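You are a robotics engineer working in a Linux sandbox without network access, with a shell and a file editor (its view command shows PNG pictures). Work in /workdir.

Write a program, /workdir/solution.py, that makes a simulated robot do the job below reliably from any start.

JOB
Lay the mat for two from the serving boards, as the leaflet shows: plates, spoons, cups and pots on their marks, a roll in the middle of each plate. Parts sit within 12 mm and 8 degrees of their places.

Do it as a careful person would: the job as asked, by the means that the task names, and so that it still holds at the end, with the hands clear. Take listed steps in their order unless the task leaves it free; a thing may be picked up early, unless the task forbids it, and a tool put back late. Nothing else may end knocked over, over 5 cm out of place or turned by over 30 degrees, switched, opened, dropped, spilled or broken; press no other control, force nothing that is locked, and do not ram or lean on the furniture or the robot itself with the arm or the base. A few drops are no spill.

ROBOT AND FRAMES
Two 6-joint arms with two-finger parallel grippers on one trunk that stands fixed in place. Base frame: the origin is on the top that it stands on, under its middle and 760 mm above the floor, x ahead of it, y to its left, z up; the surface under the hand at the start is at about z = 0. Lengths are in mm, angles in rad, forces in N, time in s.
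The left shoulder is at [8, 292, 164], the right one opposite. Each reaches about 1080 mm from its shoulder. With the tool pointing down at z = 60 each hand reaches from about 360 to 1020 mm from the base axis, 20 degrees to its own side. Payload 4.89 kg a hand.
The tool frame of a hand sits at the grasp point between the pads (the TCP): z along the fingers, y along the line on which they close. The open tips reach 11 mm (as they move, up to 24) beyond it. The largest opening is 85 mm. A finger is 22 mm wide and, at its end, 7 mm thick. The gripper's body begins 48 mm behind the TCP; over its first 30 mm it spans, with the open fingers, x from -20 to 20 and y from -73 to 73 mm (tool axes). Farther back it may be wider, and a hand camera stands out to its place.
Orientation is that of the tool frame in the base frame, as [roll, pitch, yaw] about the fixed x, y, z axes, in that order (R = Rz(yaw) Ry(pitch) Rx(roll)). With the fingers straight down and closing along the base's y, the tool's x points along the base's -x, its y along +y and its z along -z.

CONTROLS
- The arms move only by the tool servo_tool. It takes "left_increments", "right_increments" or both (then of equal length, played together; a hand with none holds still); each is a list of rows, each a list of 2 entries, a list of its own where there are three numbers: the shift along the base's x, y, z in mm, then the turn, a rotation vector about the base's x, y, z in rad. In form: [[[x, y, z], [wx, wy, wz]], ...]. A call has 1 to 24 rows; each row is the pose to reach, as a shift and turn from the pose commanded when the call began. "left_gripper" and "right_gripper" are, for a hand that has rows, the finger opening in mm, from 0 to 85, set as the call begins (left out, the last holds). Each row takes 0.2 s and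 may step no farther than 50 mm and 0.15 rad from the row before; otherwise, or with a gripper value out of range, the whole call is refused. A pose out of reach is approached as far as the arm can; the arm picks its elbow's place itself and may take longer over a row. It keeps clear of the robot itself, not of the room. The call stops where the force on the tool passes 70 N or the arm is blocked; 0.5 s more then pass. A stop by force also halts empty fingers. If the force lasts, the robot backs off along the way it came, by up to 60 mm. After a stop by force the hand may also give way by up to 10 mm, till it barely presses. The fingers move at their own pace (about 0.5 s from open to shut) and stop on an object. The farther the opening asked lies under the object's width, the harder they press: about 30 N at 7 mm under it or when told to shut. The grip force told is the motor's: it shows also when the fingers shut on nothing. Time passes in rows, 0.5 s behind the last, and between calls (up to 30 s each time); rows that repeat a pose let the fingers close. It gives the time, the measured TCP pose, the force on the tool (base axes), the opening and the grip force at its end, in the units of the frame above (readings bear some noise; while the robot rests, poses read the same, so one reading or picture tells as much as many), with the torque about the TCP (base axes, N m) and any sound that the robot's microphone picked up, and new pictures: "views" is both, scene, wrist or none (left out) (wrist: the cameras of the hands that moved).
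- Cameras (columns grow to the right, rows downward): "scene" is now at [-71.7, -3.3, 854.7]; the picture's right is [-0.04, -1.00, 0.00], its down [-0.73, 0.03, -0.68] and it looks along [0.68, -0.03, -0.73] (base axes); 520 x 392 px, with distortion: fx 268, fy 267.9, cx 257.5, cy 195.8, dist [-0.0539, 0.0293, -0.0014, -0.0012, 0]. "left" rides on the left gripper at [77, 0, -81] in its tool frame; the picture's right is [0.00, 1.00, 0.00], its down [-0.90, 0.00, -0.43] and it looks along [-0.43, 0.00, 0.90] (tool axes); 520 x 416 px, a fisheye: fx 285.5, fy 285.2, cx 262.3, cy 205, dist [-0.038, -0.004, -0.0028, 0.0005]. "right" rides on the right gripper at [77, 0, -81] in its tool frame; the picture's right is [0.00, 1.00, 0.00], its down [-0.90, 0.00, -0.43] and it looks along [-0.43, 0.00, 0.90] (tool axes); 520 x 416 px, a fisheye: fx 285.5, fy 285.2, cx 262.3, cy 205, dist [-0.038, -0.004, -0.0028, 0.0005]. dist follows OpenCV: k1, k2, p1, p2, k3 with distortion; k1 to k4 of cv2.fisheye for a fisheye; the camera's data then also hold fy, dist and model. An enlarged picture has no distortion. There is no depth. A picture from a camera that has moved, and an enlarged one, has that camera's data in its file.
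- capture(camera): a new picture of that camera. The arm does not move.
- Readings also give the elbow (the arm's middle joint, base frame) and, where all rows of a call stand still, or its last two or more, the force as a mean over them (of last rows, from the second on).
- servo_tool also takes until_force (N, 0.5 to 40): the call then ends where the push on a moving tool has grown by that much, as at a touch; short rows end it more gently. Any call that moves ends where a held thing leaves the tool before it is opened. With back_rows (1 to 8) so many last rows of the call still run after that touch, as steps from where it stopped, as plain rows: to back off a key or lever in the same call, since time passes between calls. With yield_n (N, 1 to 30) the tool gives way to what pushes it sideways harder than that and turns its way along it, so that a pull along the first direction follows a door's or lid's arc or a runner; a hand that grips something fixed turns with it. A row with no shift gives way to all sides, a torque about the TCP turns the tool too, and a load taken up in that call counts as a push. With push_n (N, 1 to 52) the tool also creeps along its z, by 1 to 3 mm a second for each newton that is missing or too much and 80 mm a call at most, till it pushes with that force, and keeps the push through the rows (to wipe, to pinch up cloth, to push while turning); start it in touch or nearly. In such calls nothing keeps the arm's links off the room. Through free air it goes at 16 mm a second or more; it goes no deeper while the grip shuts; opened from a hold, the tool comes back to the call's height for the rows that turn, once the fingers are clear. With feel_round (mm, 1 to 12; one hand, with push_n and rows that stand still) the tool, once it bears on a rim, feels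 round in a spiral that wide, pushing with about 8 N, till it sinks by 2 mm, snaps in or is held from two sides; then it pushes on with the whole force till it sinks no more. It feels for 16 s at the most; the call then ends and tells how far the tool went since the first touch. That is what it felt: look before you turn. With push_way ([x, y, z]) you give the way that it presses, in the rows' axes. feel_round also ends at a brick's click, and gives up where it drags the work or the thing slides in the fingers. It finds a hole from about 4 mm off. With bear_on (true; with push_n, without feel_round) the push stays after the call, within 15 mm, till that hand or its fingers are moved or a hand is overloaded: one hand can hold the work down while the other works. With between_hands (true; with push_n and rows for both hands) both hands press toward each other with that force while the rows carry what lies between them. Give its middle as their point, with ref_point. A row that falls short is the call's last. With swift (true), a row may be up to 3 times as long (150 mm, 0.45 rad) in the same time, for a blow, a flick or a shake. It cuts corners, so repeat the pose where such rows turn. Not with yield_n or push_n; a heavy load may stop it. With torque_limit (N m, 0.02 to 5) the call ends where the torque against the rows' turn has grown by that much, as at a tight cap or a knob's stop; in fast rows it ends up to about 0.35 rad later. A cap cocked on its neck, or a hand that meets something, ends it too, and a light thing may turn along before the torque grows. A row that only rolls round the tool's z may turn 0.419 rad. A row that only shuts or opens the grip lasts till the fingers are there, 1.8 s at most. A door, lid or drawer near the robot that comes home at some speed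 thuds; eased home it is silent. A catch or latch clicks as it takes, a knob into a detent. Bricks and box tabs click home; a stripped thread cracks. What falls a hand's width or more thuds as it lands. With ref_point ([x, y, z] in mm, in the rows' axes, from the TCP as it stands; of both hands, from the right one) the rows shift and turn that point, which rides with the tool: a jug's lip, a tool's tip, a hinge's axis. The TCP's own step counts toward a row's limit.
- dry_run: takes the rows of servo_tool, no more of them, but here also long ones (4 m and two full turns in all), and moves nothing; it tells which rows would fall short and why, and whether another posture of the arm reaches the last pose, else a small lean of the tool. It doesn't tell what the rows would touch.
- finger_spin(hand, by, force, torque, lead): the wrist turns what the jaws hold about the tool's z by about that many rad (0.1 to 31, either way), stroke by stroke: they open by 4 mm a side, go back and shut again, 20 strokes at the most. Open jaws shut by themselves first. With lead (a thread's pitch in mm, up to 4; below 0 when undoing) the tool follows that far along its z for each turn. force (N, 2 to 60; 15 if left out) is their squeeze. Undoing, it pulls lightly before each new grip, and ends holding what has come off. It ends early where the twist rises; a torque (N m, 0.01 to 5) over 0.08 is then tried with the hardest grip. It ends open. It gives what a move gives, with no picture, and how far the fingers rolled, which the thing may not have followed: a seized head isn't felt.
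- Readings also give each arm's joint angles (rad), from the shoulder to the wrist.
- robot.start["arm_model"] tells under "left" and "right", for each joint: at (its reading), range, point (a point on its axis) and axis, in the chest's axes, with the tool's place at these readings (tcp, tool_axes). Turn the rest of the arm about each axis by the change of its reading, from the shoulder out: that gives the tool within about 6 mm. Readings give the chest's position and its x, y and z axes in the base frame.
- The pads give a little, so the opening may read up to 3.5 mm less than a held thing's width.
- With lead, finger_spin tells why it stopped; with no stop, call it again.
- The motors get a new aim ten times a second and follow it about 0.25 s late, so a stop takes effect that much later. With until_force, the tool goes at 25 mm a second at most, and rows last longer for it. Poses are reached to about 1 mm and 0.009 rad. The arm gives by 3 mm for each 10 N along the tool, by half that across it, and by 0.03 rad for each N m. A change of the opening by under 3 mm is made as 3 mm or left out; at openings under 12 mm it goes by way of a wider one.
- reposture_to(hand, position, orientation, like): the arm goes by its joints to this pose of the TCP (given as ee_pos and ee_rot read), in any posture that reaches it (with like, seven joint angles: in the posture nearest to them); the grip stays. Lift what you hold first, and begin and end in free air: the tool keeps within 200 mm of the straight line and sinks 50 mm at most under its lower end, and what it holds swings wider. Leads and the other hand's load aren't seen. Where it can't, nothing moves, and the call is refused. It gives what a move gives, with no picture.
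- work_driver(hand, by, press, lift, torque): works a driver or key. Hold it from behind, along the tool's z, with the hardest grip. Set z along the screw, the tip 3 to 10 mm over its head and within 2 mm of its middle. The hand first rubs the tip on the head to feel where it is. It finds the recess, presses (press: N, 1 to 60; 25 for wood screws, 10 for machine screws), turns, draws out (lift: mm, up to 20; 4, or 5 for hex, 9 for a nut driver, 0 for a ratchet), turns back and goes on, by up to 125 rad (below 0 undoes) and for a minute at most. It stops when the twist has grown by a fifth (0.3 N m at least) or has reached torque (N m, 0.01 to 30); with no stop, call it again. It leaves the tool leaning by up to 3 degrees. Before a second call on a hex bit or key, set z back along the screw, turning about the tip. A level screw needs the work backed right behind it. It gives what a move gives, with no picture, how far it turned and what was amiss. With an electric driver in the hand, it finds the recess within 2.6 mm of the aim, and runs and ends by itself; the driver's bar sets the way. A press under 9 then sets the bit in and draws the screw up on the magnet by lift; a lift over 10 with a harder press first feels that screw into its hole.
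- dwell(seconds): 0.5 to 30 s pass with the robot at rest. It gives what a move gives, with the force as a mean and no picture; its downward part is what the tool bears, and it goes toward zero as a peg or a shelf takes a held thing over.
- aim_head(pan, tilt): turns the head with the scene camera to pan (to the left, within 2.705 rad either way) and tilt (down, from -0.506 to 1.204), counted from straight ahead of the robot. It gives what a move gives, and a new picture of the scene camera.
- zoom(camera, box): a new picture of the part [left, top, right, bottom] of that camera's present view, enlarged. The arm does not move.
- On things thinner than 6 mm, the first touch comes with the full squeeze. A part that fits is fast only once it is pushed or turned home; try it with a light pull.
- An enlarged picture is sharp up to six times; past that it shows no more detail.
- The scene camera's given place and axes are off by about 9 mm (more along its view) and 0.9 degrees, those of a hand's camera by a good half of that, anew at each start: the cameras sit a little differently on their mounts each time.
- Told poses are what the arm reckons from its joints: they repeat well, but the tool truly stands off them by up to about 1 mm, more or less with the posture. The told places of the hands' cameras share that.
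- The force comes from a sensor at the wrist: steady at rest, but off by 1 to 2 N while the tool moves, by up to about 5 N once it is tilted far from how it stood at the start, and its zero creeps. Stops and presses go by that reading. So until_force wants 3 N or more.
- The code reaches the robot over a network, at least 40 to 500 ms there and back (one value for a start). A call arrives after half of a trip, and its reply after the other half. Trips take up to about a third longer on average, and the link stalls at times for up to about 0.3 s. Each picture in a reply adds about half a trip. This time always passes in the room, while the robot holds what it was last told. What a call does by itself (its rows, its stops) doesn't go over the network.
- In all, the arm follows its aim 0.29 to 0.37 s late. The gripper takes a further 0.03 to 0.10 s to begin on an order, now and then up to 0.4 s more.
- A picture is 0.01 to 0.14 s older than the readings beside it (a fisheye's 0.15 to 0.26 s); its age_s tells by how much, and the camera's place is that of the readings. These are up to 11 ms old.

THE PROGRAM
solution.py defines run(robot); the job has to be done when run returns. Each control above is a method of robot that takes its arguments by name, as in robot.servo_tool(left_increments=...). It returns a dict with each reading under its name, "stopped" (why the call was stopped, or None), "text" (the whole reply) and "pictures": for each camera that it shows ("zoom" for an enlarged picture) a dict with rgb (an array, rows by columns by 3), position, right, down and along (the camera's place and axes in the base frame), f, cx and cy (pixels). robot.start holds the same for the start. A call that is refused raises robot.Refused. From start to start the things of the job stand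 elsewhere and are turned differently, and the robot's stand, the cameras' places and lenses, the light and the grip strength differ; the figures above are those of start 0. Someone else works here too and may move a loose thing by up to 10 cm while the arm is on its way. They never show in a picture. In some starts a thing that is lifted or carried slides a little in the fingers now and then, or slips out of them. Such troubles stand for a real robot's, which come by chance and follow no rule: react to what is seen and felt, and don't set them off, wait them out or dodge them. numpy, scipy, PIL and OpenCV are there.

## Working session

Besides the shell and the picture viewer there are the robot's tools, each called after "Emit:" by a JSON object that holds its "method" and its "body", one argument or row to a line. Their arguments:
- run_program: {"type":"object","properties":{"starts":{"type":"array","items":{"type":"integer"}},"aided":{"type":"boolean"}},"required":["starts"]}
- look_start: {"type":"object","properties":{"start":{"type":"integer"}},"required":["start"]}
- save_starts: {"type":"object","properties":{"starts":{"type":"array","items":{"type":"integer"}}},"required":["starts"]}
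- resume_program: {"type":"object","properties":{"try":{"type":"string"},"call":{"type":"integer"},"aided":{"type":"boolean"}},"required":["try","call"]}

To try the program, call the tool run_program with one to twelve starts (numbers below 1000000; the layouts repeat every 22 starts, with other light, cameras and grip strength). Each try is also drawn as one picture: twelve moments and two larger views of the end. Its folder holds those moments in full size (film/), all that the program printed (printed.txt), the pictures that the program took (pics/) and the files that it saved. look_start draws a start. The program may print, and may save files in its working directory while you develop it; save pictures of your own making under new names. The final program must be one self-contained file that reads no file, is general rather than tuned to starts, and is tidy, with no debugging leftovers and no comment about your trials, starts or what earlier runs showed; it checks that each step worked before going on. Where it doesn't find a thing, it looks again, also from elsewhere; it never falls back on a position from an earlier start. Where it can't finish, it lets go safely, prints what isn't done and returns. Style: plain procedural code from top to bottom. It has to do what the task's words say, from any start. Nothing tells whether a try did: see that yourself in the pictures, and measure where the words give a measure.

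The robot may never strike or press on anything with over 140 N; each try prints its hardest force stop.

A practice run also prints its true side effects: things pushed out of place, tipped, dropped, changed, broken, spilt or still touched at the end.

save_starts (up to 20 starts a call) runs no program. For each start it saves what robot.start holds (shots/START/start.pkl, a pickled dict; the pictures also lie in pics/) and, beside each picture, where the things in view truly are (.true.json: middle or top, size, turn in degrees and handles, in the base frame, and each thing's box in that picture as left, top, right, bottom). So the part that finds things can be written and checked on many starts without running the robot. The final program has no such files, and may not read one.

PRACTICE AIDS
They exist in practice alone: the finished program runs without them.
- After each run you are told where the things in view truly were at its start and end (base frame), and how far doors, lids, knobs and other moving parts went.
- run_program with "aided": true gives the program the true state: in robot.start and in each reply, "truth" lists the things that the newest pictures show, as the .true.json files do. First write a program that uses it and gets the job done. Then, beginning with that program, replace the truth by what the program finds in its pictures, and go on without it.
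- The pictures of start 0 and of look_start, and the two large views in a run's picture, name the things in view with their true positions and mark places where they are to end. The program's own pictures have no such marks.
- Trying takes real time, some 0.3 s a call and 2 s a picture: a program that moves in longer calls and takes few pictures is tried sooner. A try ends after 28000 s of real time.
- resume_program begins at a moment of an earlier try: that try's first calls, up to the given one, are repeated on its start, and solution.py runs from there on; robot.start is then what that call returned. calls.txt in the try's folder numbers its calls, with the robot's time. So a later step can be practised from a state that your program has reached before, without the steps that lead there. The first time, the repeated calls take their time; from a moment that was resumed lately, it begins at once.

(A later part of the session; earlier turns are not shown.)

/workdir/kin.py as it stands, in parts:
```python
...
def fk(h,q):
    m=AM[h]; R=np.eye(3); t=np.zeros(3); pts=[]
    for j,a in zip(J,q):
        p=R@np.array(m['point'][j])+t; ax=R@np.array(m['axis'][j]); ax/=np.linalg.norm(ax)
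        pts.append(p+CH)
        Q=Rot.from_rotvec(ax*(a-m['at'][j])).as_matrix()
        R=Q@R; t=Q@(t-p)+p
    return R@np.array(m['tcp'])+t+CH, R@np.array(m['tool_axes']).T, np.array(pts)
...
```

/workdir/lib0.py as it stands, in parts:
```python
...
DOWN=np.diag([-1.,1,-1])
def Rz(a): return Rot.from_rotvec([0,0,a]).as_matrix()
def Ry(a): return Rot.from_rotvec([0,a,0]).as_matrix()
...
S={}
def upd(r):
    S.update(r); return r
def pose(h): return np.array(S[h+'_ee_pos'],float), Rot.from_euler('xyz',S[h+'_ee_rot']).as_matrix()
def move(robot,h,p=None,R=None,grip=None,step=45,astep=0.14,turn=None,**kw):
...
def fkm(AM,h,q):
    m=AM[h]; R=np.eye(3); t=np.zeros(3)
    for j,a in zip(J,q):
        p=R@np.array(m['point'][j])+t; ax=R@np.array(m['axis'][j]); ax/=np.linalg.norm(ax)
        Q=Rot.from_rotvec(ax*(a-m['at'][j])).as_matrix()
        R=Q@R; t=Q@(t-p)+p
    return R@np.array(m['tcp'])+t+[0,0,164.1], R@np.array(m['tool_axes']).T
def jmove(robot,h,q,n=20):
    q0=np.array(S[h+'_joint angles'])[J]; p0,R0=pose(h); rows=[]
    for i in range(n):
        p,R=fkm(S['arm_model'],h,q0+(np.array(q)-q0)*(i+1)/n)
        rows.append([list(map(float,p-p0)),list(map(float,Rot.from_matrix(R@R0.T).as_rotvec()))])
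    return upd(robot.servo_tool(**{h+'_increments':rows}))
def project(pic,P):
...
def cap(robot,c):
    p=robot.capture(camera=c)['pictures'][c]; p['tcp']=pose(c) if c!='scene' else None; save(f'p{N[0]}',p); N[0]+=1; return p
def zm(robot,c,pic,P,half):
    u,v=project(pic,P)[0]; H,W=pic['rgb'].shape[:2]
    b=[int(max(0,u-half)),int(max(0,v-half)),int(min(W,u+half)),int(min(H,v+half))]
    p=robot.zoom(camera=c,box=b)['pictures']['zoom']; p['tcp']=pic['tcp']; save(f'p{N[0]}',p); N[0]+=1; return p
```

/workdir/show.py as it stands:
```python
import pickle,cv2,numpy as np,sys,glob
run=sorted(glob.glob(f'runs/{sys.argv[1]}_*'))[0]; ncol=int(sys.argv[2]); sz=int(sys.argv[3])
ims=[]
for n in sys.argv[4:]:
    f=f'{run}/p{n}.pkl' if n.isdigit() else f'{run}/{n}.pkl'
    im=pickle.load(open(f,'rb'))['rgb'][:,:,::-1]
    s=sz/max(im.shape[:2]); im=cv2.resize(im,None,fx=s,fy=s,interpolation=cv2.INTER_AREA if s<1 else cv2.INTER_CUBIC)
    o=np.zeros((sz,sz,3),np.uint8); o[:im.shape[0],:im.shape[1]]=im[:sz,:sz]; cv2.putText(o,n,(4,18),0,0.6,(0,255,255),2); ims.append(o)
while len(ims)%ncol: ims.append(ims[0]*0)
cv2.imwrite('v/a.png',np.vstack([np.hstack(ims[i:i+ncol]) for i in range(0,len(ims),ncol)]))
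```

Emit:
{"method": "run_program", "body": {
  "starts": [8]
}}

```text
start 8: the program ran to its end; ended at 35 s after 34 calls; force stops 0; side effects: none; picture: runs/008_start8/film.png
truly, at the start (base frame, mm): dinner plate middle [675.0, -643.0, 22.0], turned 90.0 degrees; table spoon middle [705.0, -485.0, 16.0], turned 180.0 degrees; steel cup middle [853.0, -478.0, 44.0], turned -171.0 degrees; bread roll middle [850.0, -731.0, 28.0], turned 89.0 degrees; salt pot middle [887.0, -653.0, 45.0], turned -98.0 degrees; dinner plate middle [690.0, 363.0, 22.0], turned 90.0 degrees; table spoon middle [705.0, 196.0, 16.0], turned -5.0 degrees; steel cup middle [893.0, 201.0, 44.0], turned -180.0 degrees; bread roll middle [866.0, 347.0, 28.0], turned -16.0 degrees; toothpick pot middle [858.0, 472.0, 45.0], turned -11.0 degrees; table laying leaflet middle [535.0, -140.0, 143.0], turned 90.0 degrees; toothpick tube middle [263.0, -311.0, 11.0], turned -44.0 degrees; lid middle [249.0, -326.0, 11.0], turned -44.0 degrees; bag of snacks middle [296.0, -196.0, 32.0]; printed table mat middle [760.0, -140.0, 2.0], turned 90.0 degrees; bag of rolls middle [253.0, -20.0, 30.0]
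truly, at the end (base frame, mm): dinner plate middle [675.0, -643.0, 22.0], turned 90.0 degrees; table spoon middle [705.0, -485.0, 16.0], turned 180.0 degrees; steel cup middle [853.0, -478.0, 44.0], turned -171.0 degrees; bread roll middle [850.0, -731.0, 28.0], turned 89.0 degrees; salt pot middle [887.0, -653.0, 45.0], turned -98.0 degrees; dinner plate middle [690.0, 363.0, 22.0], turned 90.0 degrees; table spoon middle [705.0, 196.0, 16.0], turned -5.0 degrees; steel cup middle [893.0, 201.0, 44.0], turned -180.0 degrees; bread roll middle [866.0, 347.0, 28.0], turned -16.0 degrees; toothpick pot middle [858.0, 472.0, 45.0], turned -11.0 degrees; table laying leaflet middle [535.0, -140.0, 143.0], turned 90.0 degrees; lid middle [600.0, 555.0, 238.0], turned -90.0 degrees; printed table mat middle [760.0, -140.0, 2.0], turned 90.0 degrees; orange flask middle [600.0, 555.0, 124.0], turned -90.0 degrees; right serving board middle [740.0, 330.0, 4.0], turned 90.0 degrees
(array([ 639.7, -100.2,  340.6]), array([[-1.20367291e-03, -9.99998007e-01, -1.59265176e-03],
       [-9.99999276e-01,  1.20367139e-03,  1.91703318e-06],
       [ 0.00000000e+00,  1.59265292e-03, -9.99998732e-01]])) (array([600.4, 249.9, 419.9]), array([[-0.00611127,  0.99997976, -0.00177083],
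       [ 0.43023063,  0.00103072, -0.90271842],
       [-0.90269832, -0.00627862, -0.43022822]]))
```

```bash
cd /workdir; cat > t2.py <<'E'
from lib0 import *
import glob
run=glob.glob('runs/008_*')[0]
L=lambda n: pickle.load(open(f'{run}/p{n}.pkl','rb'))
def ortho(pic,o,a,b,na,nb):
    A,B=np.meshgrid(np.arange(na),np.arange(nb)); P=np.array(o)+A[...,None]*np.array(a)+B[...,None]*np.array(b)
    uv=project(pic,P.reshape(-1,3)).reshape(nb,na,2).astype(np.float32)
    return cv2.remap(pic['rgb'],uv[...,0],uv[...,1],cv2.INTER_LINEAR)[:,:,::-1].copy()
ims=[]
for n in (13,15,16,17):
    p=L(n); t=L(12)['other'][0]
    im=ortho(p,t+[150,0,330],[-.667,0,0],[0,0,-.667],450,570)
    for k in range(-140,141,20): cv2.line(im,(int(225-k*1.5),0),(int(225-k*1.5),570),(0,255,0) if k%100 else (0,0,255),1) if k%40==0 or k%100==0 else None
    for k in range(0,330,50): cv2.line(im,(0,int(495-k*1.5)),(450,int(495-k*1.5)),(255,255,0),1)
    ims.append(im)
cv2.imwrite('v/a.png',np.hstack(ims))
E
python3 t2.py
```

```text
(no output)
```

View /workdir/v/a.png

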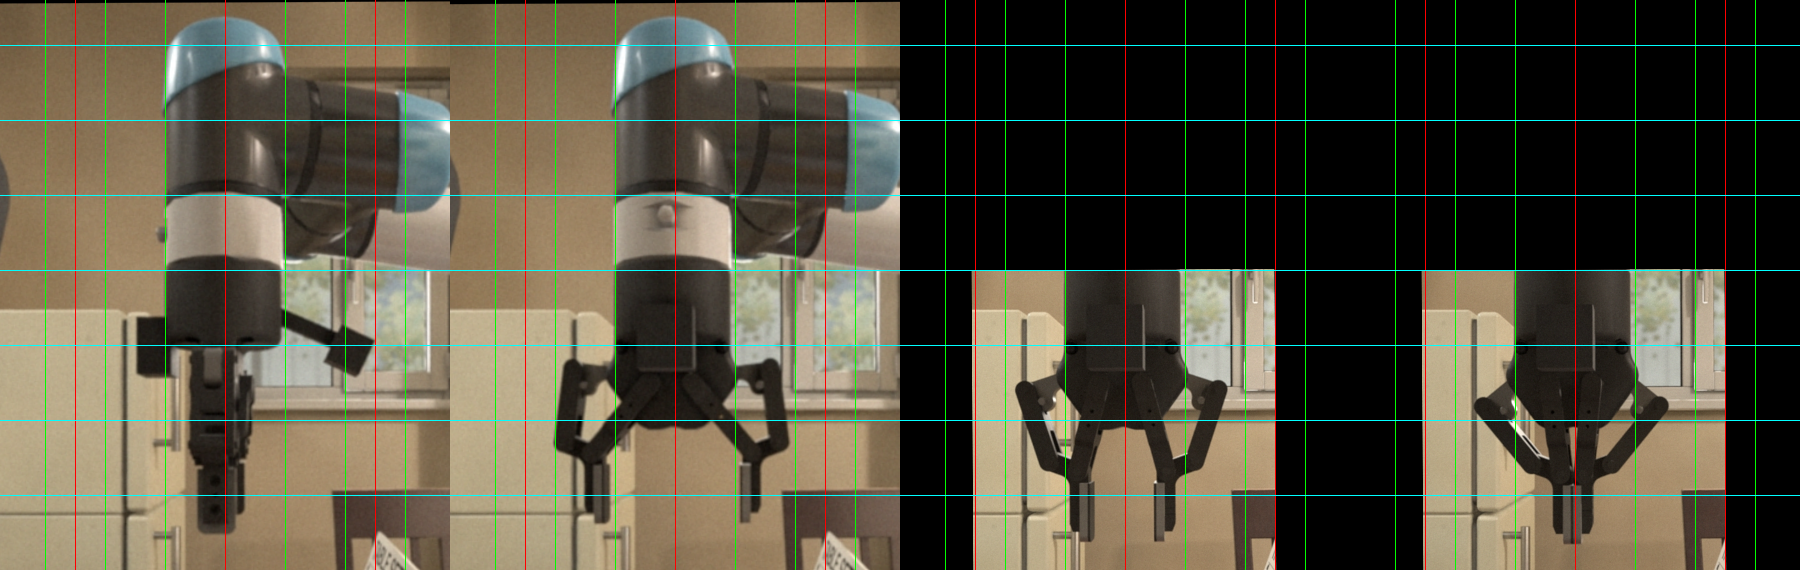

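```bash
cd /workdir; cat > t2.py <<'E'
from lib0 import *
import glob
run=glob.glob('runs/008_*')[0]
L=lambda n: pickle.load(open(f'{run}/p{n}.pkl','rb'))
def ortho(pic,o,a,b,na,nb):
    A,B=np.meshgrid(np.arange(na),np.arange(nb)); P=np.array(o)+A[...,None]*np.array(a)+B[...,None]*np.array(b)
    uv=project(pic,P.reshape(-1,3)).reshape(nb,na,2).astype(np.float32)
    return cv2.remap(pic['rgb'],uv[...,0],uv[...,1],cv2.INTER_LINEAR)[:,:,::-1].copy()
ims=[ortho(L(n),[580,-490,4],[0,1,0],[1,0,0],700,360) for n in (0,1,2,3,6,9)]
for im in ims: cv2.rectangle(im,(40,30),(660,330),(0,255,0),1)
cv2.imwrite('v/a.png',np.vstack([np.hstack(ims[i:i+2]) for i in (0,2,4)]))
E
python3 t2.py
```

```text
(no output)
```

View /workdir/v/a.png

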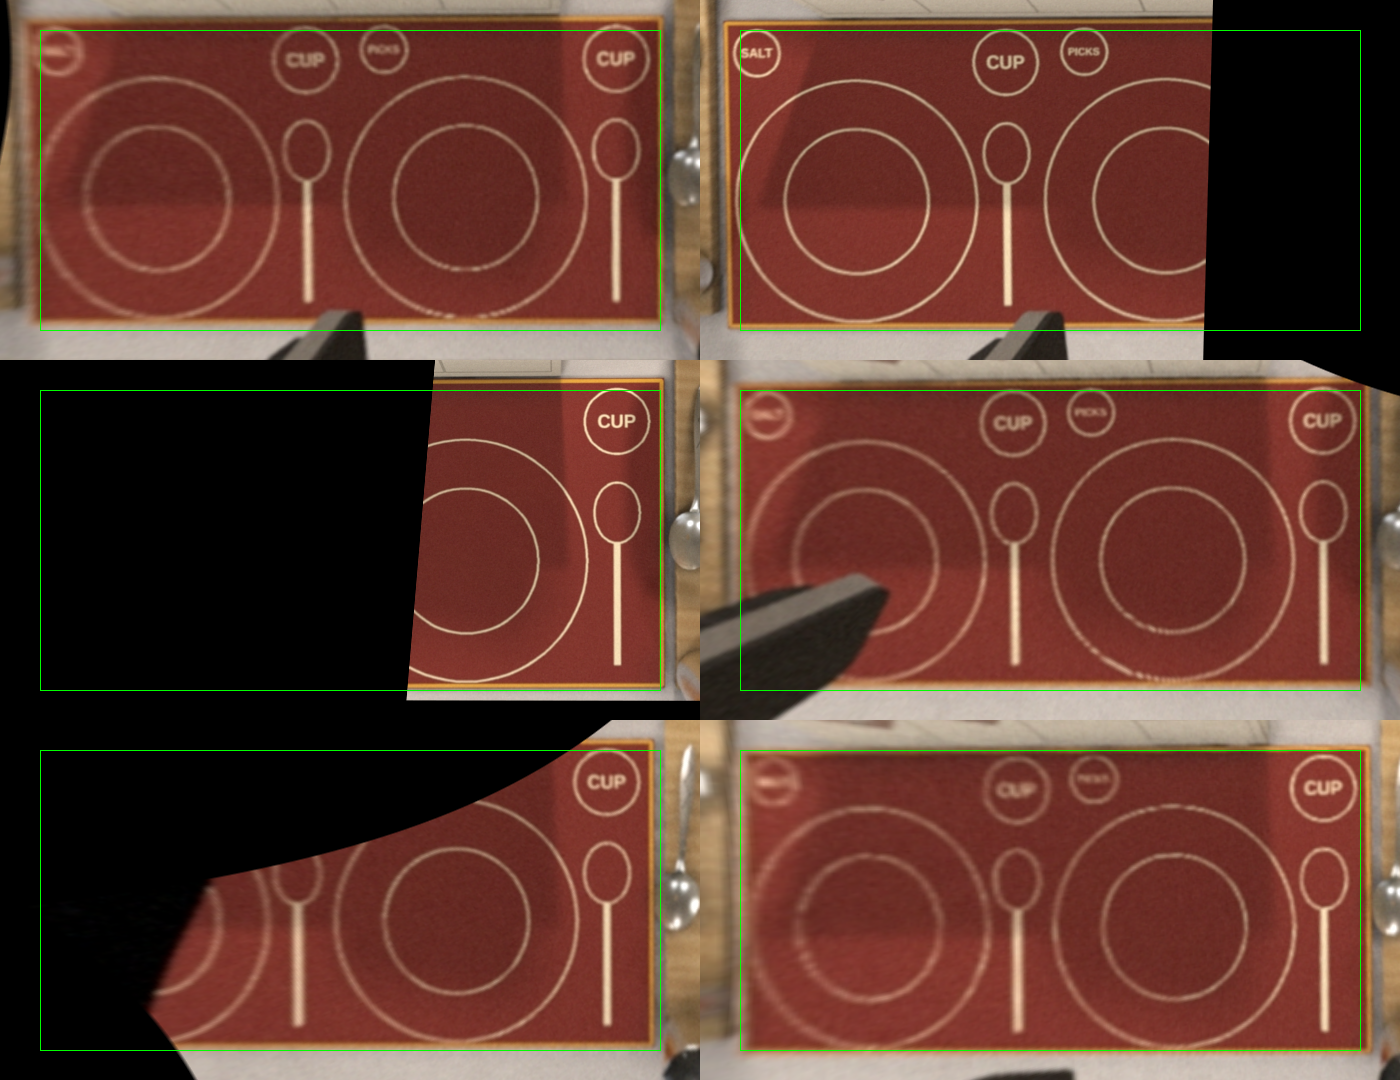

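```bash
cd /workdir; cat > t3.py <<'E'
from lib0 import *
import glob
from scipy.optimize import least_squares
from scipy.ndimage import map_coordinates, gaussian_filter
np.set_printoptions(precision=2,suppress=True,linewidth=200)
run=glob.glob('runs/008_*')[0]
L=lambda n: pickle.load(open(f'{run}/p{n}.pkl','rb'))
pics=[L(n) for n in (1,2,4,5,8,10,11)]
def corr(p,c):
    A=np.array([p['right'],p['down'],p['along']]).T
    B=A@Rot.from_rotvec(c[3:6]/1000).as_matrix(); q=dict(p); q['position']=p['position']+A@c[:3]
    q['right'],q['down'],q['along']=B.T; return q
# x,y,rx,ry
g0=np.array([[27,-182,118,118],[27,-182,71,71],[27,119,118,118],[27,119,71,71],[-109,-37,32,32],[-109,265,32,32],[-119,39,23,23],[-118,-280,23,23],[-20,-36,30,22],[-20,265,30,22]],float)
def model(g,e):
    P=[];Nn=[]
    for x,y,a,b in g:
        t=np.linspace(0,2*np.pi,60,endpoint=False); P.append(np.c_[x+a*np.cos(t),y+b*np.sin(t)]); Nn.append(np.c_[np.cos(t),np.sin(t)])
    t=np.linspace(-1,1,60)
    for s in (-1,1):
        P.append(np.c_[t*0+s*e[0],t*290]);Nn.append(np.c_[t*0+1,t*0]); P.append(np.c_[t*140,t*0+s*e[1]]);Nn.append(np.c_[t*0,t*0+1])
    P=np.vstack(P)+[760,-140]; return np.c_[P,np.full(len(P),4.)],np.c_[np.vstack(Nn),np.zeros(len(P))]
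x=np.r_[np.zeros(6),g0.ravel(),146,306]
for it,rng in enumerate((14,14,8,5,4,3,3)):
    obs=[]
    P,Nn=model(x[6:46].reshape(-1,4),x[46:])
    for p in pics:
        q=corr(p,x[:6]); im=gaussian_filter(p['rgb'][...,1].astype(float),1.0); s=np.arange(-rng-4,rng+4.01,.25)
        Q=P[:,None]+s[None,:,None]*Nn[:,None]; uv=project(q,Q.reshape(-1,3)); v=map_coordinates(im,uv[:,::-1].T,order=1,cval=np.nan).reshape(len(P),-1)
        r=v[:,16:-16]-np.maximum(v[:,:-32],v[:,32:]); ok=~np.isnan(r).any(1); r=np.nan_to_num(r); k=v[:,16:-16].copy(); k[r<0.7*r.max(1,keepdims=True)]=0; k=np.nan_to_num(k).argmax(1); ok&=r.max(1)>20
        obs.append((np.where(ok)[0],uv.reshape(len(P),-1,2)[np.arange(len(P)),k+16][ok]))
    def res(y):
        if it<3: y=np.r_[y[:6],x[6:]]
        P,Nn=model(y[6:46].reshape(-1,4),y[46:]); o=[]
        for p,(i,uv) in zip(pics,obs):
            q=corr(p,y[:6]); d=np.c_[(uv[:,0]-q['cx'])/q['f'],(uv[:,1]-q['cy'])/q['f'],np.ones(len(uv))]@np.array([q['right'],q['down'],q['along']])
            W=q['position']+d*((4-q['position'][2])/d[:,2])[:,None]; o.append(((W-P[i])*Nn[i]).sum(1))
        return np.concatenate(o)
    s=least_squares(res,x,loss='cauchy',f_scale=0.7); x=s.x if it>=3 else np.r_[s.x[:6],x[6:]]
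    print(x[:6],np.median(abs(s.fun)),len(s.fun))
print(x[6:46].reshape(-1,4),x[46:])
pickle.dump(x[:6],open('v/c8.pkl','wb'))
def ortho(pic,o,a,b,na,nb):
    A,B=np.meshgrid(np.arange(na),np.arange(nb)); P=np.array(o)+A[...,None]*np.array(a)+B[...,None]*np.array(b)
    uv=project(pic,P.reshape(-1,3)).reshape(nb,na,2).astype(np.float32)
    return cv2.remap(pic['rgb'],uv[...,0],uv[...,1],cv2.INTER_LINEAR)[:,:,::-1].copy()
im=ortho(corr(L(1),x[:6]),[580,-490,4],[0,1,0],[1,0,0],700,360)
print('handle',im[:,350-36,1][300:320], im[250,305:325,1])
print('edge',im[20:40,300,1])
cv2.imwrite('v/a.png',np.hstack([ortho(corr(L(n),x[:6]),[400,-490,z],[0,1.5,0],[1.5,0,0],480,240) for n,z in ((6,287),(9,287),(9,0))]))
E
python3 t3.py
```

```text
[ 3.14  2.89 13.17 -5.02 -6.05  1.02] 1.5412324184366646 2626
[ 2.23  2.5  13.77 -5.81 -4.77  0.03] 1.0511499330114438 2630
[ 2.3   2.14 14.04 -6.49 -5.1  -0.14] 1.0147515507822336 2623
[ 0.73  1.87 14.38 -6.14 -3.37  3.1 ] 0.25245022966493486 2603
[ 0.71  1.86 14.42 -6.14 -3.37  3.31] 0.25569400343896825 2571
[ 0.72  1.85 14.42 -6.16 -3.4   3.26] 0.2523220995760206 2575
[ 0.69  1.87 14.42 -6.13 -3.36  3.29] 0.25448754178158184 2575
[[  25.62 -182.06  117.09  116.6 ]
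 [  25.64 -182.08   69.99   69.66]
 [  25.42  117.97  117.21  116.98]
 [  25.44  117.98   70.21   69.81]
 [-108.62  -36.46   31.14   30.85]
 [-108.8   264.11   31.2    30.95]
 [-118.77   39.65   22.13   21.88]
 [-118.62 -277.26   22.02   21.77]
 [ -20.49  -36.31   29.12   21.86]
 [ -20.58  264.17   29.29   21.85]] [147.67 307.34]
handle [219 219 218 219 215 198 158 106  72  57  56  57  56  55  54  54  55  55  56  55] [ 56  53  53  57  73 131 186 212 220 224 223 207 172 117  75  60  57  56  55  53]
edge [161 155 152 149 154 153 134  97  70  64  82 104 110  94  61  44  44  39  42  45]
```

View /workdir/v/a.png

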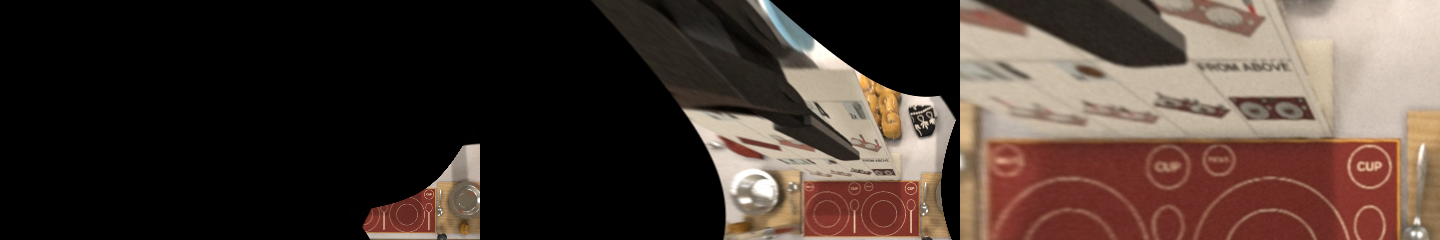

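```bash
cd /workdir; cat >> lib0.py <<'E'
def toolR(az,tilt,roll=0.):
    """tool leaning by tilt, its tip pointing toward azimuth az; roll 0: camera below/behind"""
    return Rz(az)@Ry(-tilt)@DOWN@Rz(roll)
def truth(robot,name,near,cam='scene'):
    r=robot.capture(camera=cam)
    t=[t for t in r['truth'] if t['name']==name] if isinstance(r['truth'],list) else [t for t in r['truth']['things'] if t['name']==name]
    if not t: return None
    t=min(t,key=lambda t:np.hypot(t['centre'][0]-near[0],t['centre'][1]-near[1]))
    return {k:t[k] for k in ('centre','yaw','tilt','foot_top_z')}
def st(h): return [S[h+'_ee_pos'],S[h+'_width'],S[h+'_finger_force'],S[h+'_force'],S[h+'_wrist_torque']]
E
cat lib0.py > solution.py; cat >> solution.py <<'E'
def run(robot):
    upd(robot.start); h='right'
    print(type(robot.start['truth']))
    move(robot,h,[675,-543,120],DOWN,grip=0)
    for r in (130,118,110,100,94,88,82,76,70,64,55,30,0):
        move(robot,h,[675,-543+r,70] if r<125 else [740,-543+r-5,70],DOWN)
        q=move(robot,h,pose(h)[0]*[1,1,0]+[0,0,20],DOWN,step=3,until_force=3)
        print(r,st(h))
        move(robot,h,pose(h)[0]*[1,1,0]+[0,0,70],DOWN)
    print(q['text'])
E
```

```text
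(no output)
```

Emit:
{"method": "run_program", "body": {
  "starts": [12],
  "aided": true
}}

```text
start 12: the program ran to its end; ended at 67 s after 40 calls; force stops 0; side effects: none; picture: runs/009_start12/film.png
truly, at the start (base frame, mm): dinner plate middle [675.0, -543.0, 22.0], turned 90.0 degrees; table spoon middle [705.0, -385.0, 16.0], turned 180.0 degrees; steel cup middle [874.0, -349.0, 43.0], turned 76.0 degrees; bread roll middle [855.0, -480.0, 28.0], turned 180.0 degrees; salt pot middle [847.0, -637.0, 45.0], turned 111.0 degrees; dinner plate middle [690.0, 463.0, 22.0], turned 90.0 degrees; table spoon middle [692.0, 246.0, 14.0], turned 109.0 degrees; steel cup middle [882.0, 302.0, 44.0], turned 95.0 degrees; bread roll middle [925.0, 448.0, 25.0], turned -78.0 degrees; toothpick pot middle [857.0, 545.0, 45.0], turned -130.0 degrees; table laying leaflet middle [535.0, -40.0, 143.0], turned 90.0 degrees; left serving board middle [725.0, -510.0, 4.0], turned 90.0 degrees; printed table mat middle [760.0, -40.0, 2.0], turned 90.0 degrees; red cloth middle [408.0, -651.0, 13.0], its own corners [[357.0, -520.0, 3.0], [330.0, -669.0, 6.0], [351.0, -742.0, 23.0], [466.0, -549.0, 21.0]], 51% lying open; bag of snacks middle [296.0, -96.0, 32.0]; bag of rolls middle [253.0, 80.0, 30.0]
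truly, at the end (base frame, mm): dinner plate middle [674.0, -542.0, 22.0], turned 89.0 degrees; table spoon middle [705.0, -385.0, 16.0], turned 180.0 degrees; steel cup middle [874.0, -349.0, 43.0], turned 76.0 degrees; bread roll middle [855.0, -480.0, 28.0], turned 180.0 degrees; salt pot middle [847.0, -637.0, 45.0], turned 111.0 degrees; dinner plate middle [690.0, 463.0, 22.0], turned 90.0 degrees; table spoon middle [692.0, 246.0, 14.0], turned 109.0 degrees; steel cup middle [882.0, 302.0, 44.0], turned 95.0 degrees; bread roll middle [925.0, 448.0, 25.0], turned -78.0 degrees; toothpick pot middle [857.0, 545.0, 45.0], turned -130.0 degrees; left serving board middle [725.0, -510.0, 4.0], turned 90.0 degrees; table laying leaflet middle [535.0, -40.0, 143.0], turned 90.0 degrees; red cloth middle [408.0, -651.0, 13.0], its own corners [[357.0, -520.0, 3.0], [330.0, -669.0, 6.0], [351.0, -742.0, 23.0], [466.0, -549.0, 21.0]], 51% lying open; printed table mat middle [760.0, -40.0, 2.0], turned 90.0 degrees; spoon middle [425.0, -875.0, 8.0], turned 90.0 degrees; bag of snacks middle [296.0, -96.0, 32.0]
, 0.0, 23.4, [0.0, -0.5, 0.2], [-0.01, -0.02, -0.01]]
STOP right stopped in row 10 (right hand): the force on the tool changed by as much as was asked; the commanded pose now lies on the row's line, as far along as the tool got
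76 [[674.9, -467.5, 48.1], 0.0, 23.2, [-0.1, -0.6, 0.6], [-0.02, -0.02, -0.02]]
STOP right stopped in row 12 (right hand): the force on the tool changed by as much as was asked; the commanded pose now lies on the row's line, as far along as the tool got
70 [[675.5, -473.6, 40.8], 0.0, 23.9, [-0.1, -0.9, 0.8], [0.02, -0.01, -0.01]]
STOP right stopped in row 14 (right hand): the force on the tool changed by as much as was asked; the commanded pose now lies on the row's line, as far along as the tool got
64 [[675.5, -478.9, 34.9], 0.0, 21.4, [-0.2, -0.2, 0.9], [-0.03, -0.05, 0.0]]
STOP right stopped in row 14 (right hand): the force on the tool changed by as much as was asked; the commanded pose now lies on the row's line, as far along as the tool got
55 [[675.0, -487.5, 35.0], 0.0, 21.2, [-0.7, -0.6, 1.7], [0.07, -0.13, 0.0]]
STOP right stopped in row 14 (right hand): the force on the tool changed by as much as was asked; the commanded pose now lies on the row's line, as far along as the tool got
30 [[675.6, -513.2, 34.7], 0.0, 21.1, [-0.3, -0.2, 1.7], [0.04, -0.05, 0.0]]
STOP right stopped in row 14 (right hand): the force on the tool changed by as much as was asked; the commanded pose now lies on the row's line, as far along as the tool got
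0 [[675.6, -542.8, 34.8], 0.0, 21.5, [-0.8, -0.4, 1.7], [0.03, -0.13, 0.02]]
clock: 66.1
left_ee_pos: [612.2, 87.9, 289.9]
left_ee_rot: [-3.142, 0.0, -3.141]
left_force: [0.3, 0.2, -0.4]
left_wrist_torque: [-0.02, 0.06, 0.0]
left_width: 85.3
left_finger_force: 0.0
left_joint angles: [0.332, 0.335, 0.0, 1.321, 1.656, 1.571, 0.332]
left_elbow: [189.9, 367.9, 565.1]
right_ee_pos: [675.6, -542.8, 34.8]
right_ee_rot: [-3.138, 0.0, 3.142]
right_force: [-0.8, -0.4, 1.7]
right_wrist_torque: [0.03, -0.13, 0.02]
right_width: 0.0
right_finger_force: 21.5
right_joint angles: [-0.41, 0.529, 0.0, 1.747, 2.278, 1.574, -0.41]
right_elbow: [260.0, -499.0, 530.9]
right joints allow a turn about the tool's z of: [3.316, -2.618]
chest position: [0.1, -0.1, 164.0]
chest axes: [[1.0, 0.0, 0.0], [0.0, 1.0, 0.0], [0.0, 0.0, 1.0]]
head pan, tilt: [0.03, 0.843]
stopped in row 14 (right hand): the force on the tool changed by as much as was asked; the commanded pose now lies on the row's line, as far along as the tool got
```

```bash
cd /workdir; head -c 3500 runs/009*/printed.txt | grep -v STOP | head -16
```

```text
<class 'list'>
130 [[740.2, -418.7, 32.8], 0.0, 21.1, [-0.5, 0.0, 1.1], [-0.02, -0.07, 0.0]]
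118 [[675.7, -425.4, 59.6], 0.0, 24.6, [0.1, -1.0, 1.7], [0.01, -0.07, -0.01]]
110 [[674.9, -433.2, 59.9], 0.0, 23.4, [0.1, -0.4, 1.7], [-0.02, -0.03, 0.0]]
100 [[675.1, -442.7, 58.6], 0.0, 24.0, [0.0, -0.1, 1.8], [-0.07, -0.06, -0.01]]
94 [[675.6, -449.3, 58.0], 0.0, 23.4, [0.0, -0.5, 1.6], [0.02, -0.05, -0.04]]
88 [[675.4, -455.5, 57.1], 0.0, 24.1, [-0.6, -0.3, 1.5], [-0.02, -0.08, -0.02]]
82 [[675.4, -460.8, 55.3], 0.0, 23.4, [0.0, -0.5, 0.2], [-0.01, -0.02, -0.01]]
76 [[674.9, -467.5, 48.1], 0.0, 23.2, [-0.1, -0.6, 0.6], [-0.02, -0.02, -0.02]]
70 [[675.5, -473.6, 40.8], 0.0, 23.9, [-0.1, -0.9, 0.8], [0.02, -0.01, -0.01]]
64 [[675.5, -478.9, 34.9], 0.0, 21.4, [-0.2, -0.2, 0.9], [-0.03, -0.05, 0.0]]
55 [[675.0, -487.5, 35.0], 0.0, 21.2, [-0.7, -0.6, 1.7], [0.07, -0.13, 0.0]]
30 [[675.6, -513.2, 34.7], 0.0, 21.1, [-0.3, -0.2, 1.7], [0.04, -0.05, 0.0]]
0 [[675.6, -542.8, 34.8], 0.0, 21.5, [-0.8, -0.4, 1.7], [0.03, -0.13, 0.02]]
clock: 66.1
left_ee_pos: [612.2, 87.9, 289.9]
```

```bash
cd /workdir; cat >> lib0.py <<'E'
SIDE={'left':1,'right':-1}
def ikc(hand,pos,rot):
    m=np.array([1,SIDE[hand],1.]); pos=np.atleast_2d(pos)*m; rot=rot.reshape(-1,3,3)
    tx=rot[:,:,0]*m; tz=rot[:,:,2]*m; up=np.array([0,0,1.])
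    c=pos-242*tz-[60,420,164]; r=np.hypot(c[:,0],c[:,1])
    q1=-np.arctan2(c[:,1],c[:,0])-np.arcsin(np.clip(134/r,-1,1))
    u=np.c_[np.cos(q1),-np.sin(q1),0*q1]; n=np.c_[np.sin(q1),np.cos(q1),0*q1]
    q5=np.arccos(np.clip(-(tz*n).sum(1),-1,1)); phi=np.arctan2(-(tz*u).sum(1),-tz[:,2])
    w=np.cos(phi)[:,None]*u-np.sin(phi)[:,None]*up
    a=(c*u).sum(1)-100*np.cos(phi); b=c[:,2]+100*np.sin(phi); d=np.hypot(a,b)
    q3=np.arccos(np.clip((d*d-425**2-392**2)/(2*425*392),-1,1))
    q2=np.arctan2(a,b)-np.arctan2(392*np.sin(q3),425+392*np.cos(q3))
    q6=np.arctan2((np.cross(-w,tx)*-tz).sum(1),(-w*tx).sum(1))
    return np.c_[q1,q2,q3,q2+q3-phi,q5,q6]
def ext(w): return np.sqrt(57**2-(w/2-5.5)**2)-32.3
def jgo(robot,h,p,R,**kw):
    q=ikc(h,p,R)[0]; print('q',q.round(2)); jmove(robot,h,q,24); return move(robot,h,p,R,**kw)
E
python3 - <<'E'
from kin import *
for h in ('left','right'):
    q=[0.3,0.5,1.2,1.1,0.9,-1.2]; p,R,_=fk(h,q); print(ikc(h,p,R))
E
cat lib0.py > solution.py; cat >> solution.py <<'E'
def run(robot):
    upd(robot.start); h='right'
    p,R=pose('left'); move(robot,'left',[p[0],p[1],400])
    robot.aim_head(pan=-0.55,tilt=0.8)
    c=np.array([675,-543.,8])
    for al,L,az in ((30,29,1.2),(40,25,1.2)):
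        a=np.radians(al); R=toolR(az,np.pi/2-a,-np.pi/2); u=np.array([np.cos(az),np.sin(az),0]); tz=R[:,2]; n=u*np.sin(a)+[0,0,np.cos(a)]
        edge=c-115*u+[0,0,24.5]; gap=25*np.sin(a)-0.9
        P=edge+L*tz+n*(gap/2+1.5)-ext(12)*tz
        if al==30: jgo(robot,h,P-50*tz+[0,0,120],R,grip=gap+9)
        move(robot,h,P-45*tz,R,grip=gap+9)
        move(robot,h,P,R,step=5,until_force=6); print('in',st(h),truth(robot,'dinner plate',c))
        move(robot,h,P,R,grip=0); upd(robot.dwell(seconds=0.5)); print('shut',st(h),truth(robot,'dinner plate',c))
        pic=cap(robot,'scene'); zm(robot,'scene',pic,c-u*60+[0,0,40],45)
        for dz in (20,40,60,90,130):
            move(robot,h,P+[0,0,dz],R,step=10);  upd(robot.dwell(seconds=0.5)); print(dz,st(h),truth(robot,'dinner plate',c))
        zm(robot,'scene',pic,c-u*60+[0,0,90],45)
        for dz in (60,30,15,5,0):
            move(robot,h,P+[0,0,dz],R,step=5,until_force=15);  upd(robot.dwell(seconds=0.5)); print(dz,st(h),truth(robot,'dinner plate',c))
        move(robot,h,None,None,grip=gap+9); upd(robot.dwell(seconds=0.5)); print('open',st(h),truth(robot,'dinner plate',c))
        move(robot,h,P-45*tz,R,step=10); t=truth(robot,'dinner plate',c); print('out',t); c[:2]=t['centre'][:2]
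E
```

```text
[[ 0.29999578  0.49983804  1.19996588  1.09975895  0.90007758 -1.19997833]]
[[ 0.30001359  0.50004277  1.19988369  1.09977222  0.90004797 -1.20000493]]
```

Emit:
{"method": "run_program", "body": {
  "starts": [12],
  "aided": true
}}

```text
start 12: the program crashed; ended at 3 s after 3 calls; force stops 0; side effects: none; picture: runs/010_start12/film.png
truly, at the start (base frame, mm): dinner plate middle [675.0, -543.0, 22.0], turned 90.0 degrees; table spoon middle [705.0, -385.0, 16.0], turned 180.0 degrees; steel cup middle [874.0, -349.0, 43.0], turned 76.0 degrees; bread roll middle [855.0, -480.0, 28.0], turned 180.0 degrees; salt pot middle [847.0, -637.0, 45.0], turned 111.0 degrees; dinner plate middle [690.0, 463.0, 22.0], turned 90.0 degrees; table spoon middle [692.0, 246.0, 14.0], turned 109.0 degrees; steel cup middle [882.0, 302.0, 44.0], turned 95.0 degrees; bread roll middle [925.0, 448.0, 25.0], turned -78.0 degrees; toothpick pot middle [857.0, 545.0, 45.0], turned -130.0 degrees; table laying leaflet middle [535.0, -40.0, 143.0], turned 90.0 degrees; left serving board middle [725.0, -510.0, 4.0], turned 90.0 degrees; printed table mat middle [760.0, -40.0, 2.0], turned 90.0 degrees; red cloth middle [408.0, -651.0, 13.0], its own corners [[357.0, -520.0, 3.0], [330.0, -669.0, 6.0], [351.0, -742.0, 23.0], [466.0, -549.0, 21.0]], 51% lying open; bag of snacks middle [296.0, -96.0, 32.0]; bag of rolls middle [253.0, 80.0, 30.0]
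truly, at the end (base frame, mm): dinner plate middle [675.0, -543.0, 22.0], turned 90.0 degrees; table spoon middle [705.0, -385.0, 16.0], turned 180.0 degrees; steel cup middle [874.0, -349.0, 43.0], turned 76.0 degrees; bread roll middle [855.0, -480.0, 28.0], turned 180.0 degrees; salt pot middle [847.0, -637.0, 45.0], turned 111.0 degrees; dinner plate middle [690.0, 463.0, 22.0], turned 90.0 degrees; table spoon middle [692.0, 246.0, 14.0], turned 109.0 degrees; steel cup middle [882.0, 302.0, 44.0], turned 95.0 degrees; bread roll middle [925.0, 448.0, 25.0], turned -78.0 degrees; toothpick pot middle [857.0, 545.0, 45.0], turned -130.0 degrees; left serving board middle [725.0, -510.0, 4.0], turned 90.0 degrees; table laying leaflet middle [535.0, -40.0, 143.0], turned 90.0 degrees; red cloth middle [408.0, -651.0, 13.0], its own corners [[357.0, -520.0, 3.0], [330.0, -669.0, 6.0], [351.0, -742.0, 23.0], [466.0, -549.0, 21.0]], 51% lying open; printed table mat middle [760.0, -40.0, 2.0], turned 90.0 degrees
q [-0.96  0.55  1.43  1.21  0.77  2.21]
Traceback (most recent call last):
  File "solution.py", line 97, in run
    if al==30: jgo(robot,h,P-50*tz+[0,0,120],R,grip=gap+9)
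               ~~~^^^^^^^^^^^^^^^^^^^^^^^^^^^^^^^^^^^^^^^^
  File "solution.py", line 87, in jgo
    q=ikc(h,p,R)[0]; print('q',q.round(2)); jmove(robot,h,q,24); return move(robot,h,p,R,**kw)
                                            ~~~~~^^^^^^^^^^^^^^
  File "solution.py", line 42, in jmove
    return upd(robot.servo_tool(**{h+'_increments':rows}))
               ~~~~~~~~~~~~~~~~^^^^^^^^^^^^^^^^^^^^^^^^^^
Refused: row 19 steps farther than a row can; nothing moved
```

```bash
cd /workdir; cat runs/010*/printed.txt | sed "s/'//g; s/foot_top_z/z/; s/centre//" | cut -c1-200;  python3 show.py 010 4 400 1 2 4 5
```

```text
q [-0.96  0.55  1.43  1.21  0.77  2.21]
Traceback (most recent call last):
  File "solution.py", line 97, in run
    if al==30: jgo(robot,h,P-50*tz+[0,0,120],R,grip=gap+9)
               ~~~^^^^^^^^^^^^^^^^^^^^^^^^^^^^^^^^^^^^^^^^
  File "solution.py", line 87, in jgo
    q=ikc(h,p,R)[0]; print(q,q.round(2)); jmove(robot,h,q,24); return move(robot,h,p,R,**kw)
                                            ~~~~~^^^^^^^^^^^^^^
  File "solution.py", line 42, in jmove
    return upd(robot.servo_tool(**{h+_increments:rows}))
               ~~~~~~~~~~~~~~~~^^^^^^^^^^^^^^^^^^^^^^^^^^
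Refused: row 19 steps farther than a row can; nothing movedTraceback (most recent call last):
  File "/workdir/show.py", line 6, in <module>
    im=pickle.load(open(f,'rb'))['rgb'][:,:,::-1]
                   ~~~~^^^^^^^^
FileNotFoundError: [Errno 2] No such file or directory: 'runs/010_start12/p1.pkl'
```

View /workdir/v/a.png

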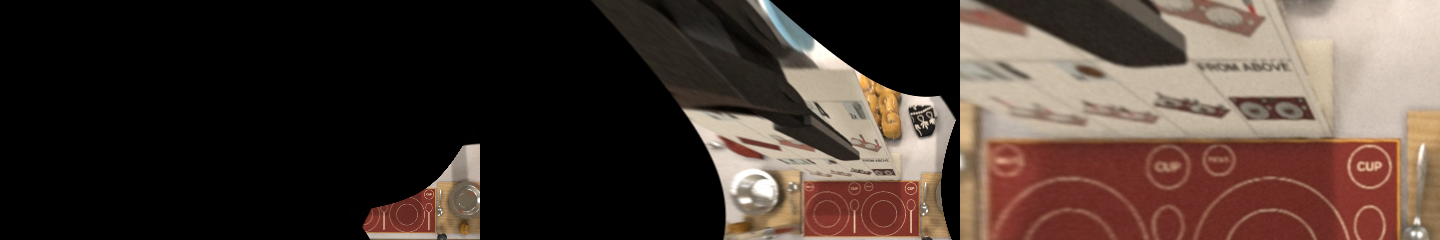

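```bash
cd /workdir; cat >> lib0.py <<'E'
def jmove(robot,h,q,n=20):
    q0=np.array(S[h+'_joint angles'])[J]
    n=max(4,int(np.abs(np.array(q)-q0).sum()/0.1))
    for k in range(0,n,16):
        p0,R0=pose(h); rows=[]
        for i in range(k,min(n,k+16)):
            p,R=fkm(S['arm_model'],h,q0+(np.array(q)-q0)*(i+1)/n)
            rows.append([list(map(float,p-p0)),list(map(float,Rot.from_matrix(R@R0.T).as_rotvec()))])
        r=upd(robot.servo_tool(**{h+'_increments':rows},swift=True))
    return r
E
sed -n '/^def run/,$p' solution.py | sed 's/-np.pi\/2); u=/np.pi\/2); u=/' > body.py; cat lib0.py body.py > solution.py
```

```text
(no output)
```

Emit:
{"method": "run_program", "body": {
  "starts": [12],
  "aided": true
}}

```text
start 12: the program ran to its end; ended at 105 s after 93 calls; force stops 0; side effects: none; picture: runs/011_start12/film.png
truly, at the start (base frame, mm): dinner plate middle [675.0, -543.0, 22.0], turned 90.0 degrees; table spoon middle [705.0, -385.0, 16.0], turned 180.0 degrees; steel cup middle [874.0, -349.0, 43.0], turned 76.0 degrees; bread roll middle [855.0, -480.0, 28.0], turned 180.0 degrees; salt pot middle [847.0, -637.0, 45.0], turned 111.0 degrees; dinner plate middle [690.0, 463.0, 22.0], turned 90.0 degrees; table spoon middle [692.0, 246.0, 14.0], turned 109.0 degrees; steel cup middle [882.0, 302.0, 44.0], turned 95.0 degrees; bread roll middle [925.0, 448.0, 25.0], turned -78.0 degrees; toothpick pot middle [857.0, 545.0, 45.0], turned -130.0 degrees; table laying leaflet middle [535.0, -40.0, 143.0], turned 90.0 degrees; left serving board middle [725.0, -510.0, 4.0], turned 90.0 degrees; printed table mat middle [760.0, -40.0, 2.0], turned 90.0 degrees; red cloth middle [408.0, -651.0, 13.0],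 its own corners [[357.0, -520.0, 3.0], [330.0, -669.0, 6.0], [351.0, -742.0, 23.0], [466.0, -549.0, 21.0]], 51% lying open; bag of snacks middle [296.0, -96.0, 32.0]; bag of rolls middle [253.0, 80.0, 30.0]
truly, at the end (base frame, mm): dinner plate middle [673.0, -546.0, 22.0], turned 90.0 degrees; table spoon middle [705.0, -385.0, 16.0], turned 180.0 degrees; steel cup middle [874.0, -349.0, 43.0], turned 76.0 degrees; bread roll middle [855.0, -480.0, 28.0], turned 180.0 degrees; salt pot middle [847.0, -637.0, 45.0], turned 111.0 degrees; dinner plate middle [690.0, 463.0, 22.0], turned 90.0 degrees; table spoon middle [692.0, 246.0, 14.0], turned 109.0 degrees; steel cup middle [882.0, 302.0, 44.0], turned 95.0 degrees; bread roll middle [925.0, 448.0, 25.0], turned -78.0 degrees; toothpick pot middle [857.0, 545.0, 45.0], turned -130.0 degrees; left serving board middle [725.0, -510.0, 4.0], turned 90.0 degrees; red cloth middle [408.0, -651.0, 13.0], its own corners [[357.0, -520.0, 3.0], [330.0, -669.0, 6.0], [351.0, -742.0, 23.0], [466.0, -549.0, 21.0]], 51% lying open; spoon middle [425.0, -875.0, 8.0], turned 90.0 degrees; table laying leaflet middle [535.0, -40.0, 143.0], turned 90.0 degrees; printed table mat middle [760.0, -40.0, 2.0], turned 90.0 degrees
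[7.0, 36.0]}
open [[636.8, -642.5, 37.4], 20.8, 0.1, [0.6, -1.7, -1.9], [0.26, -0.16, 0.13]] {'centre': [675.0, -543.0, 22.0], 'yaw': 90.0, 'tilt': 0, 'foot_top_z': [8.0, 35.0]}
out {'centre': [675.0, -543.0, 22.0], 'yaw': 90.0, 'tilt': 0, 'foot_top_z': [8.0, 35.0]}
in [[636.0, -644.3, 39.3], 23.9, 0.1, [0.4, -0.7, -1.1], [0.07, -0.11, 0.07]] {'centre': [675.0, -543.0, 22.0], 'yaw': 90.0, 'tilt': 0, 'foot_top_z': [8.0, 35.0]}
shut [[635.5, -643.8, 40.6], 16.1, 30.5, [0.8, -1.2, 1.3], [0.58, -0.39, -0.01]] {'centre': [675.0, -543.0, 22.0], 'yaw': 90.0, 'tilt': 1, 'foot_top_z': [7.0, 37.0]}
20 [[635.4, -645.4, 58.8], 13.5, 30.4, [0.2, 0.7, 0.2], [0.76, -0.38, 0.03]] {'centre': [673.0, -546.0, 30.0], 'yaw': 91.0, 'tilt': 7, 'foot_top_z': [-2.0, 62.0]}
40 [[635.7, -644.4, 79.7], 10.4, 31.0, [0.7, 0.2, 1.1], [0.79, -0.33, 0.07]] {'centre': [672.0, -550.0, 39.0], 'yaw': 91.0, 'tilt': 14, 'foot_top_z': [-12.0, 89.0]}
60 [[635.0, -643.8, 99.7], 7.5, 30.8, [0.5, -0.6, 1.7], [0.91, -0.4, 0.06]] {'centre': [670.0, -555.0, 47.0], 'yaw': 91.0, 'tilt': 22, 'foot_top_z': [-21.0, 115.0]}
90 [[635.3, -645.0, 127.8], 6.0, 30.7, [0.7, -0.6, -3.7], [-0.02, -0.03, 0.05]] {'centre': [668.0, -560.0, 68.0], 'yaw': 93.0, 'tilt': 27, 'foot_top_z': [-12.0, 147.0]}
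130 [[635.4, -644.7, 169.8], 6.0, 30.5, [0.6, -0.6, -3.5], [-0.02, -0.04, 0.07]] {'centre': [669.0, -558.0, 112.0], 'yaw': 92.0, 'tilt': 25, 'foot_top_z': [36.0, 187.0]}
60 [[635.6, -645.3, 102.0], 6.5, 30.7, [0.1, -2.8, 4.5], [0.82, -0.35, 0.06]] {'centre': [670.0, -557.0, 48.0], 'yaw': 92.0, 'tilt': 22, 'foot_top_z': [-22.0, 118.0]}
30 [[635.4, -644.1, 68.6], 12.0, 30.8, [-0.2, -3.0, 3.8], [0.91, -0.43, 0.01]] {'centre': [673.0, -549.0, 35.0], 'yaw': 90.0, 'tilt': 11, 'foot_top_z': [-7.0, 76.0]}
15 [[636.2, -645.0, 54.3], 14.0, 30.8, [0.3, -2.1, 4.4], [0.85, -0.46, 0.02]] {'centre': [673.0, -548.0, 29.0], 'yaw': 91.0, 'tilt': 6, 'foot_top_z': [-1.0, 58.0]}
5 [[635.6, -643.9, 44.7], 15.1, 31.2, [0.1, -2.1, 3.6], [0.87, -0.4, 0.1]] {'centre': [673.0, -546.0, 25.0], 'yaw': 90.0, 'tilt': 3, 'foot_top_z': [4.0, 46.0]}
0 [[635.3, -644.5, 38.9], 16.1, 31.0, [0.3, -2.8, 2.9], [0.97, -0.47, 0.08]] {'centre': [673.0, -546.0, 23.0], 'yaw': 90.0, 'tilt': 1, 'foot_top_z': [7.0, 38.0]}
open [[635.3, -644.1, 39.4], 24.4, 0.1, [0.6, -1.2, -1.4], [0.18, -0.12, 0.1]] {'centre': [673.0, -546.0, 22.0], 'yaw': 90.0, 'tilt': 0, 'foot_top_z': [8.0, 35.0]}
out {'centre': [673.0, -546.0, 22.0], 'yaw': 90.0, 'tilt': 0, 'foot_top_z': [8.0, 35.0]}
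```

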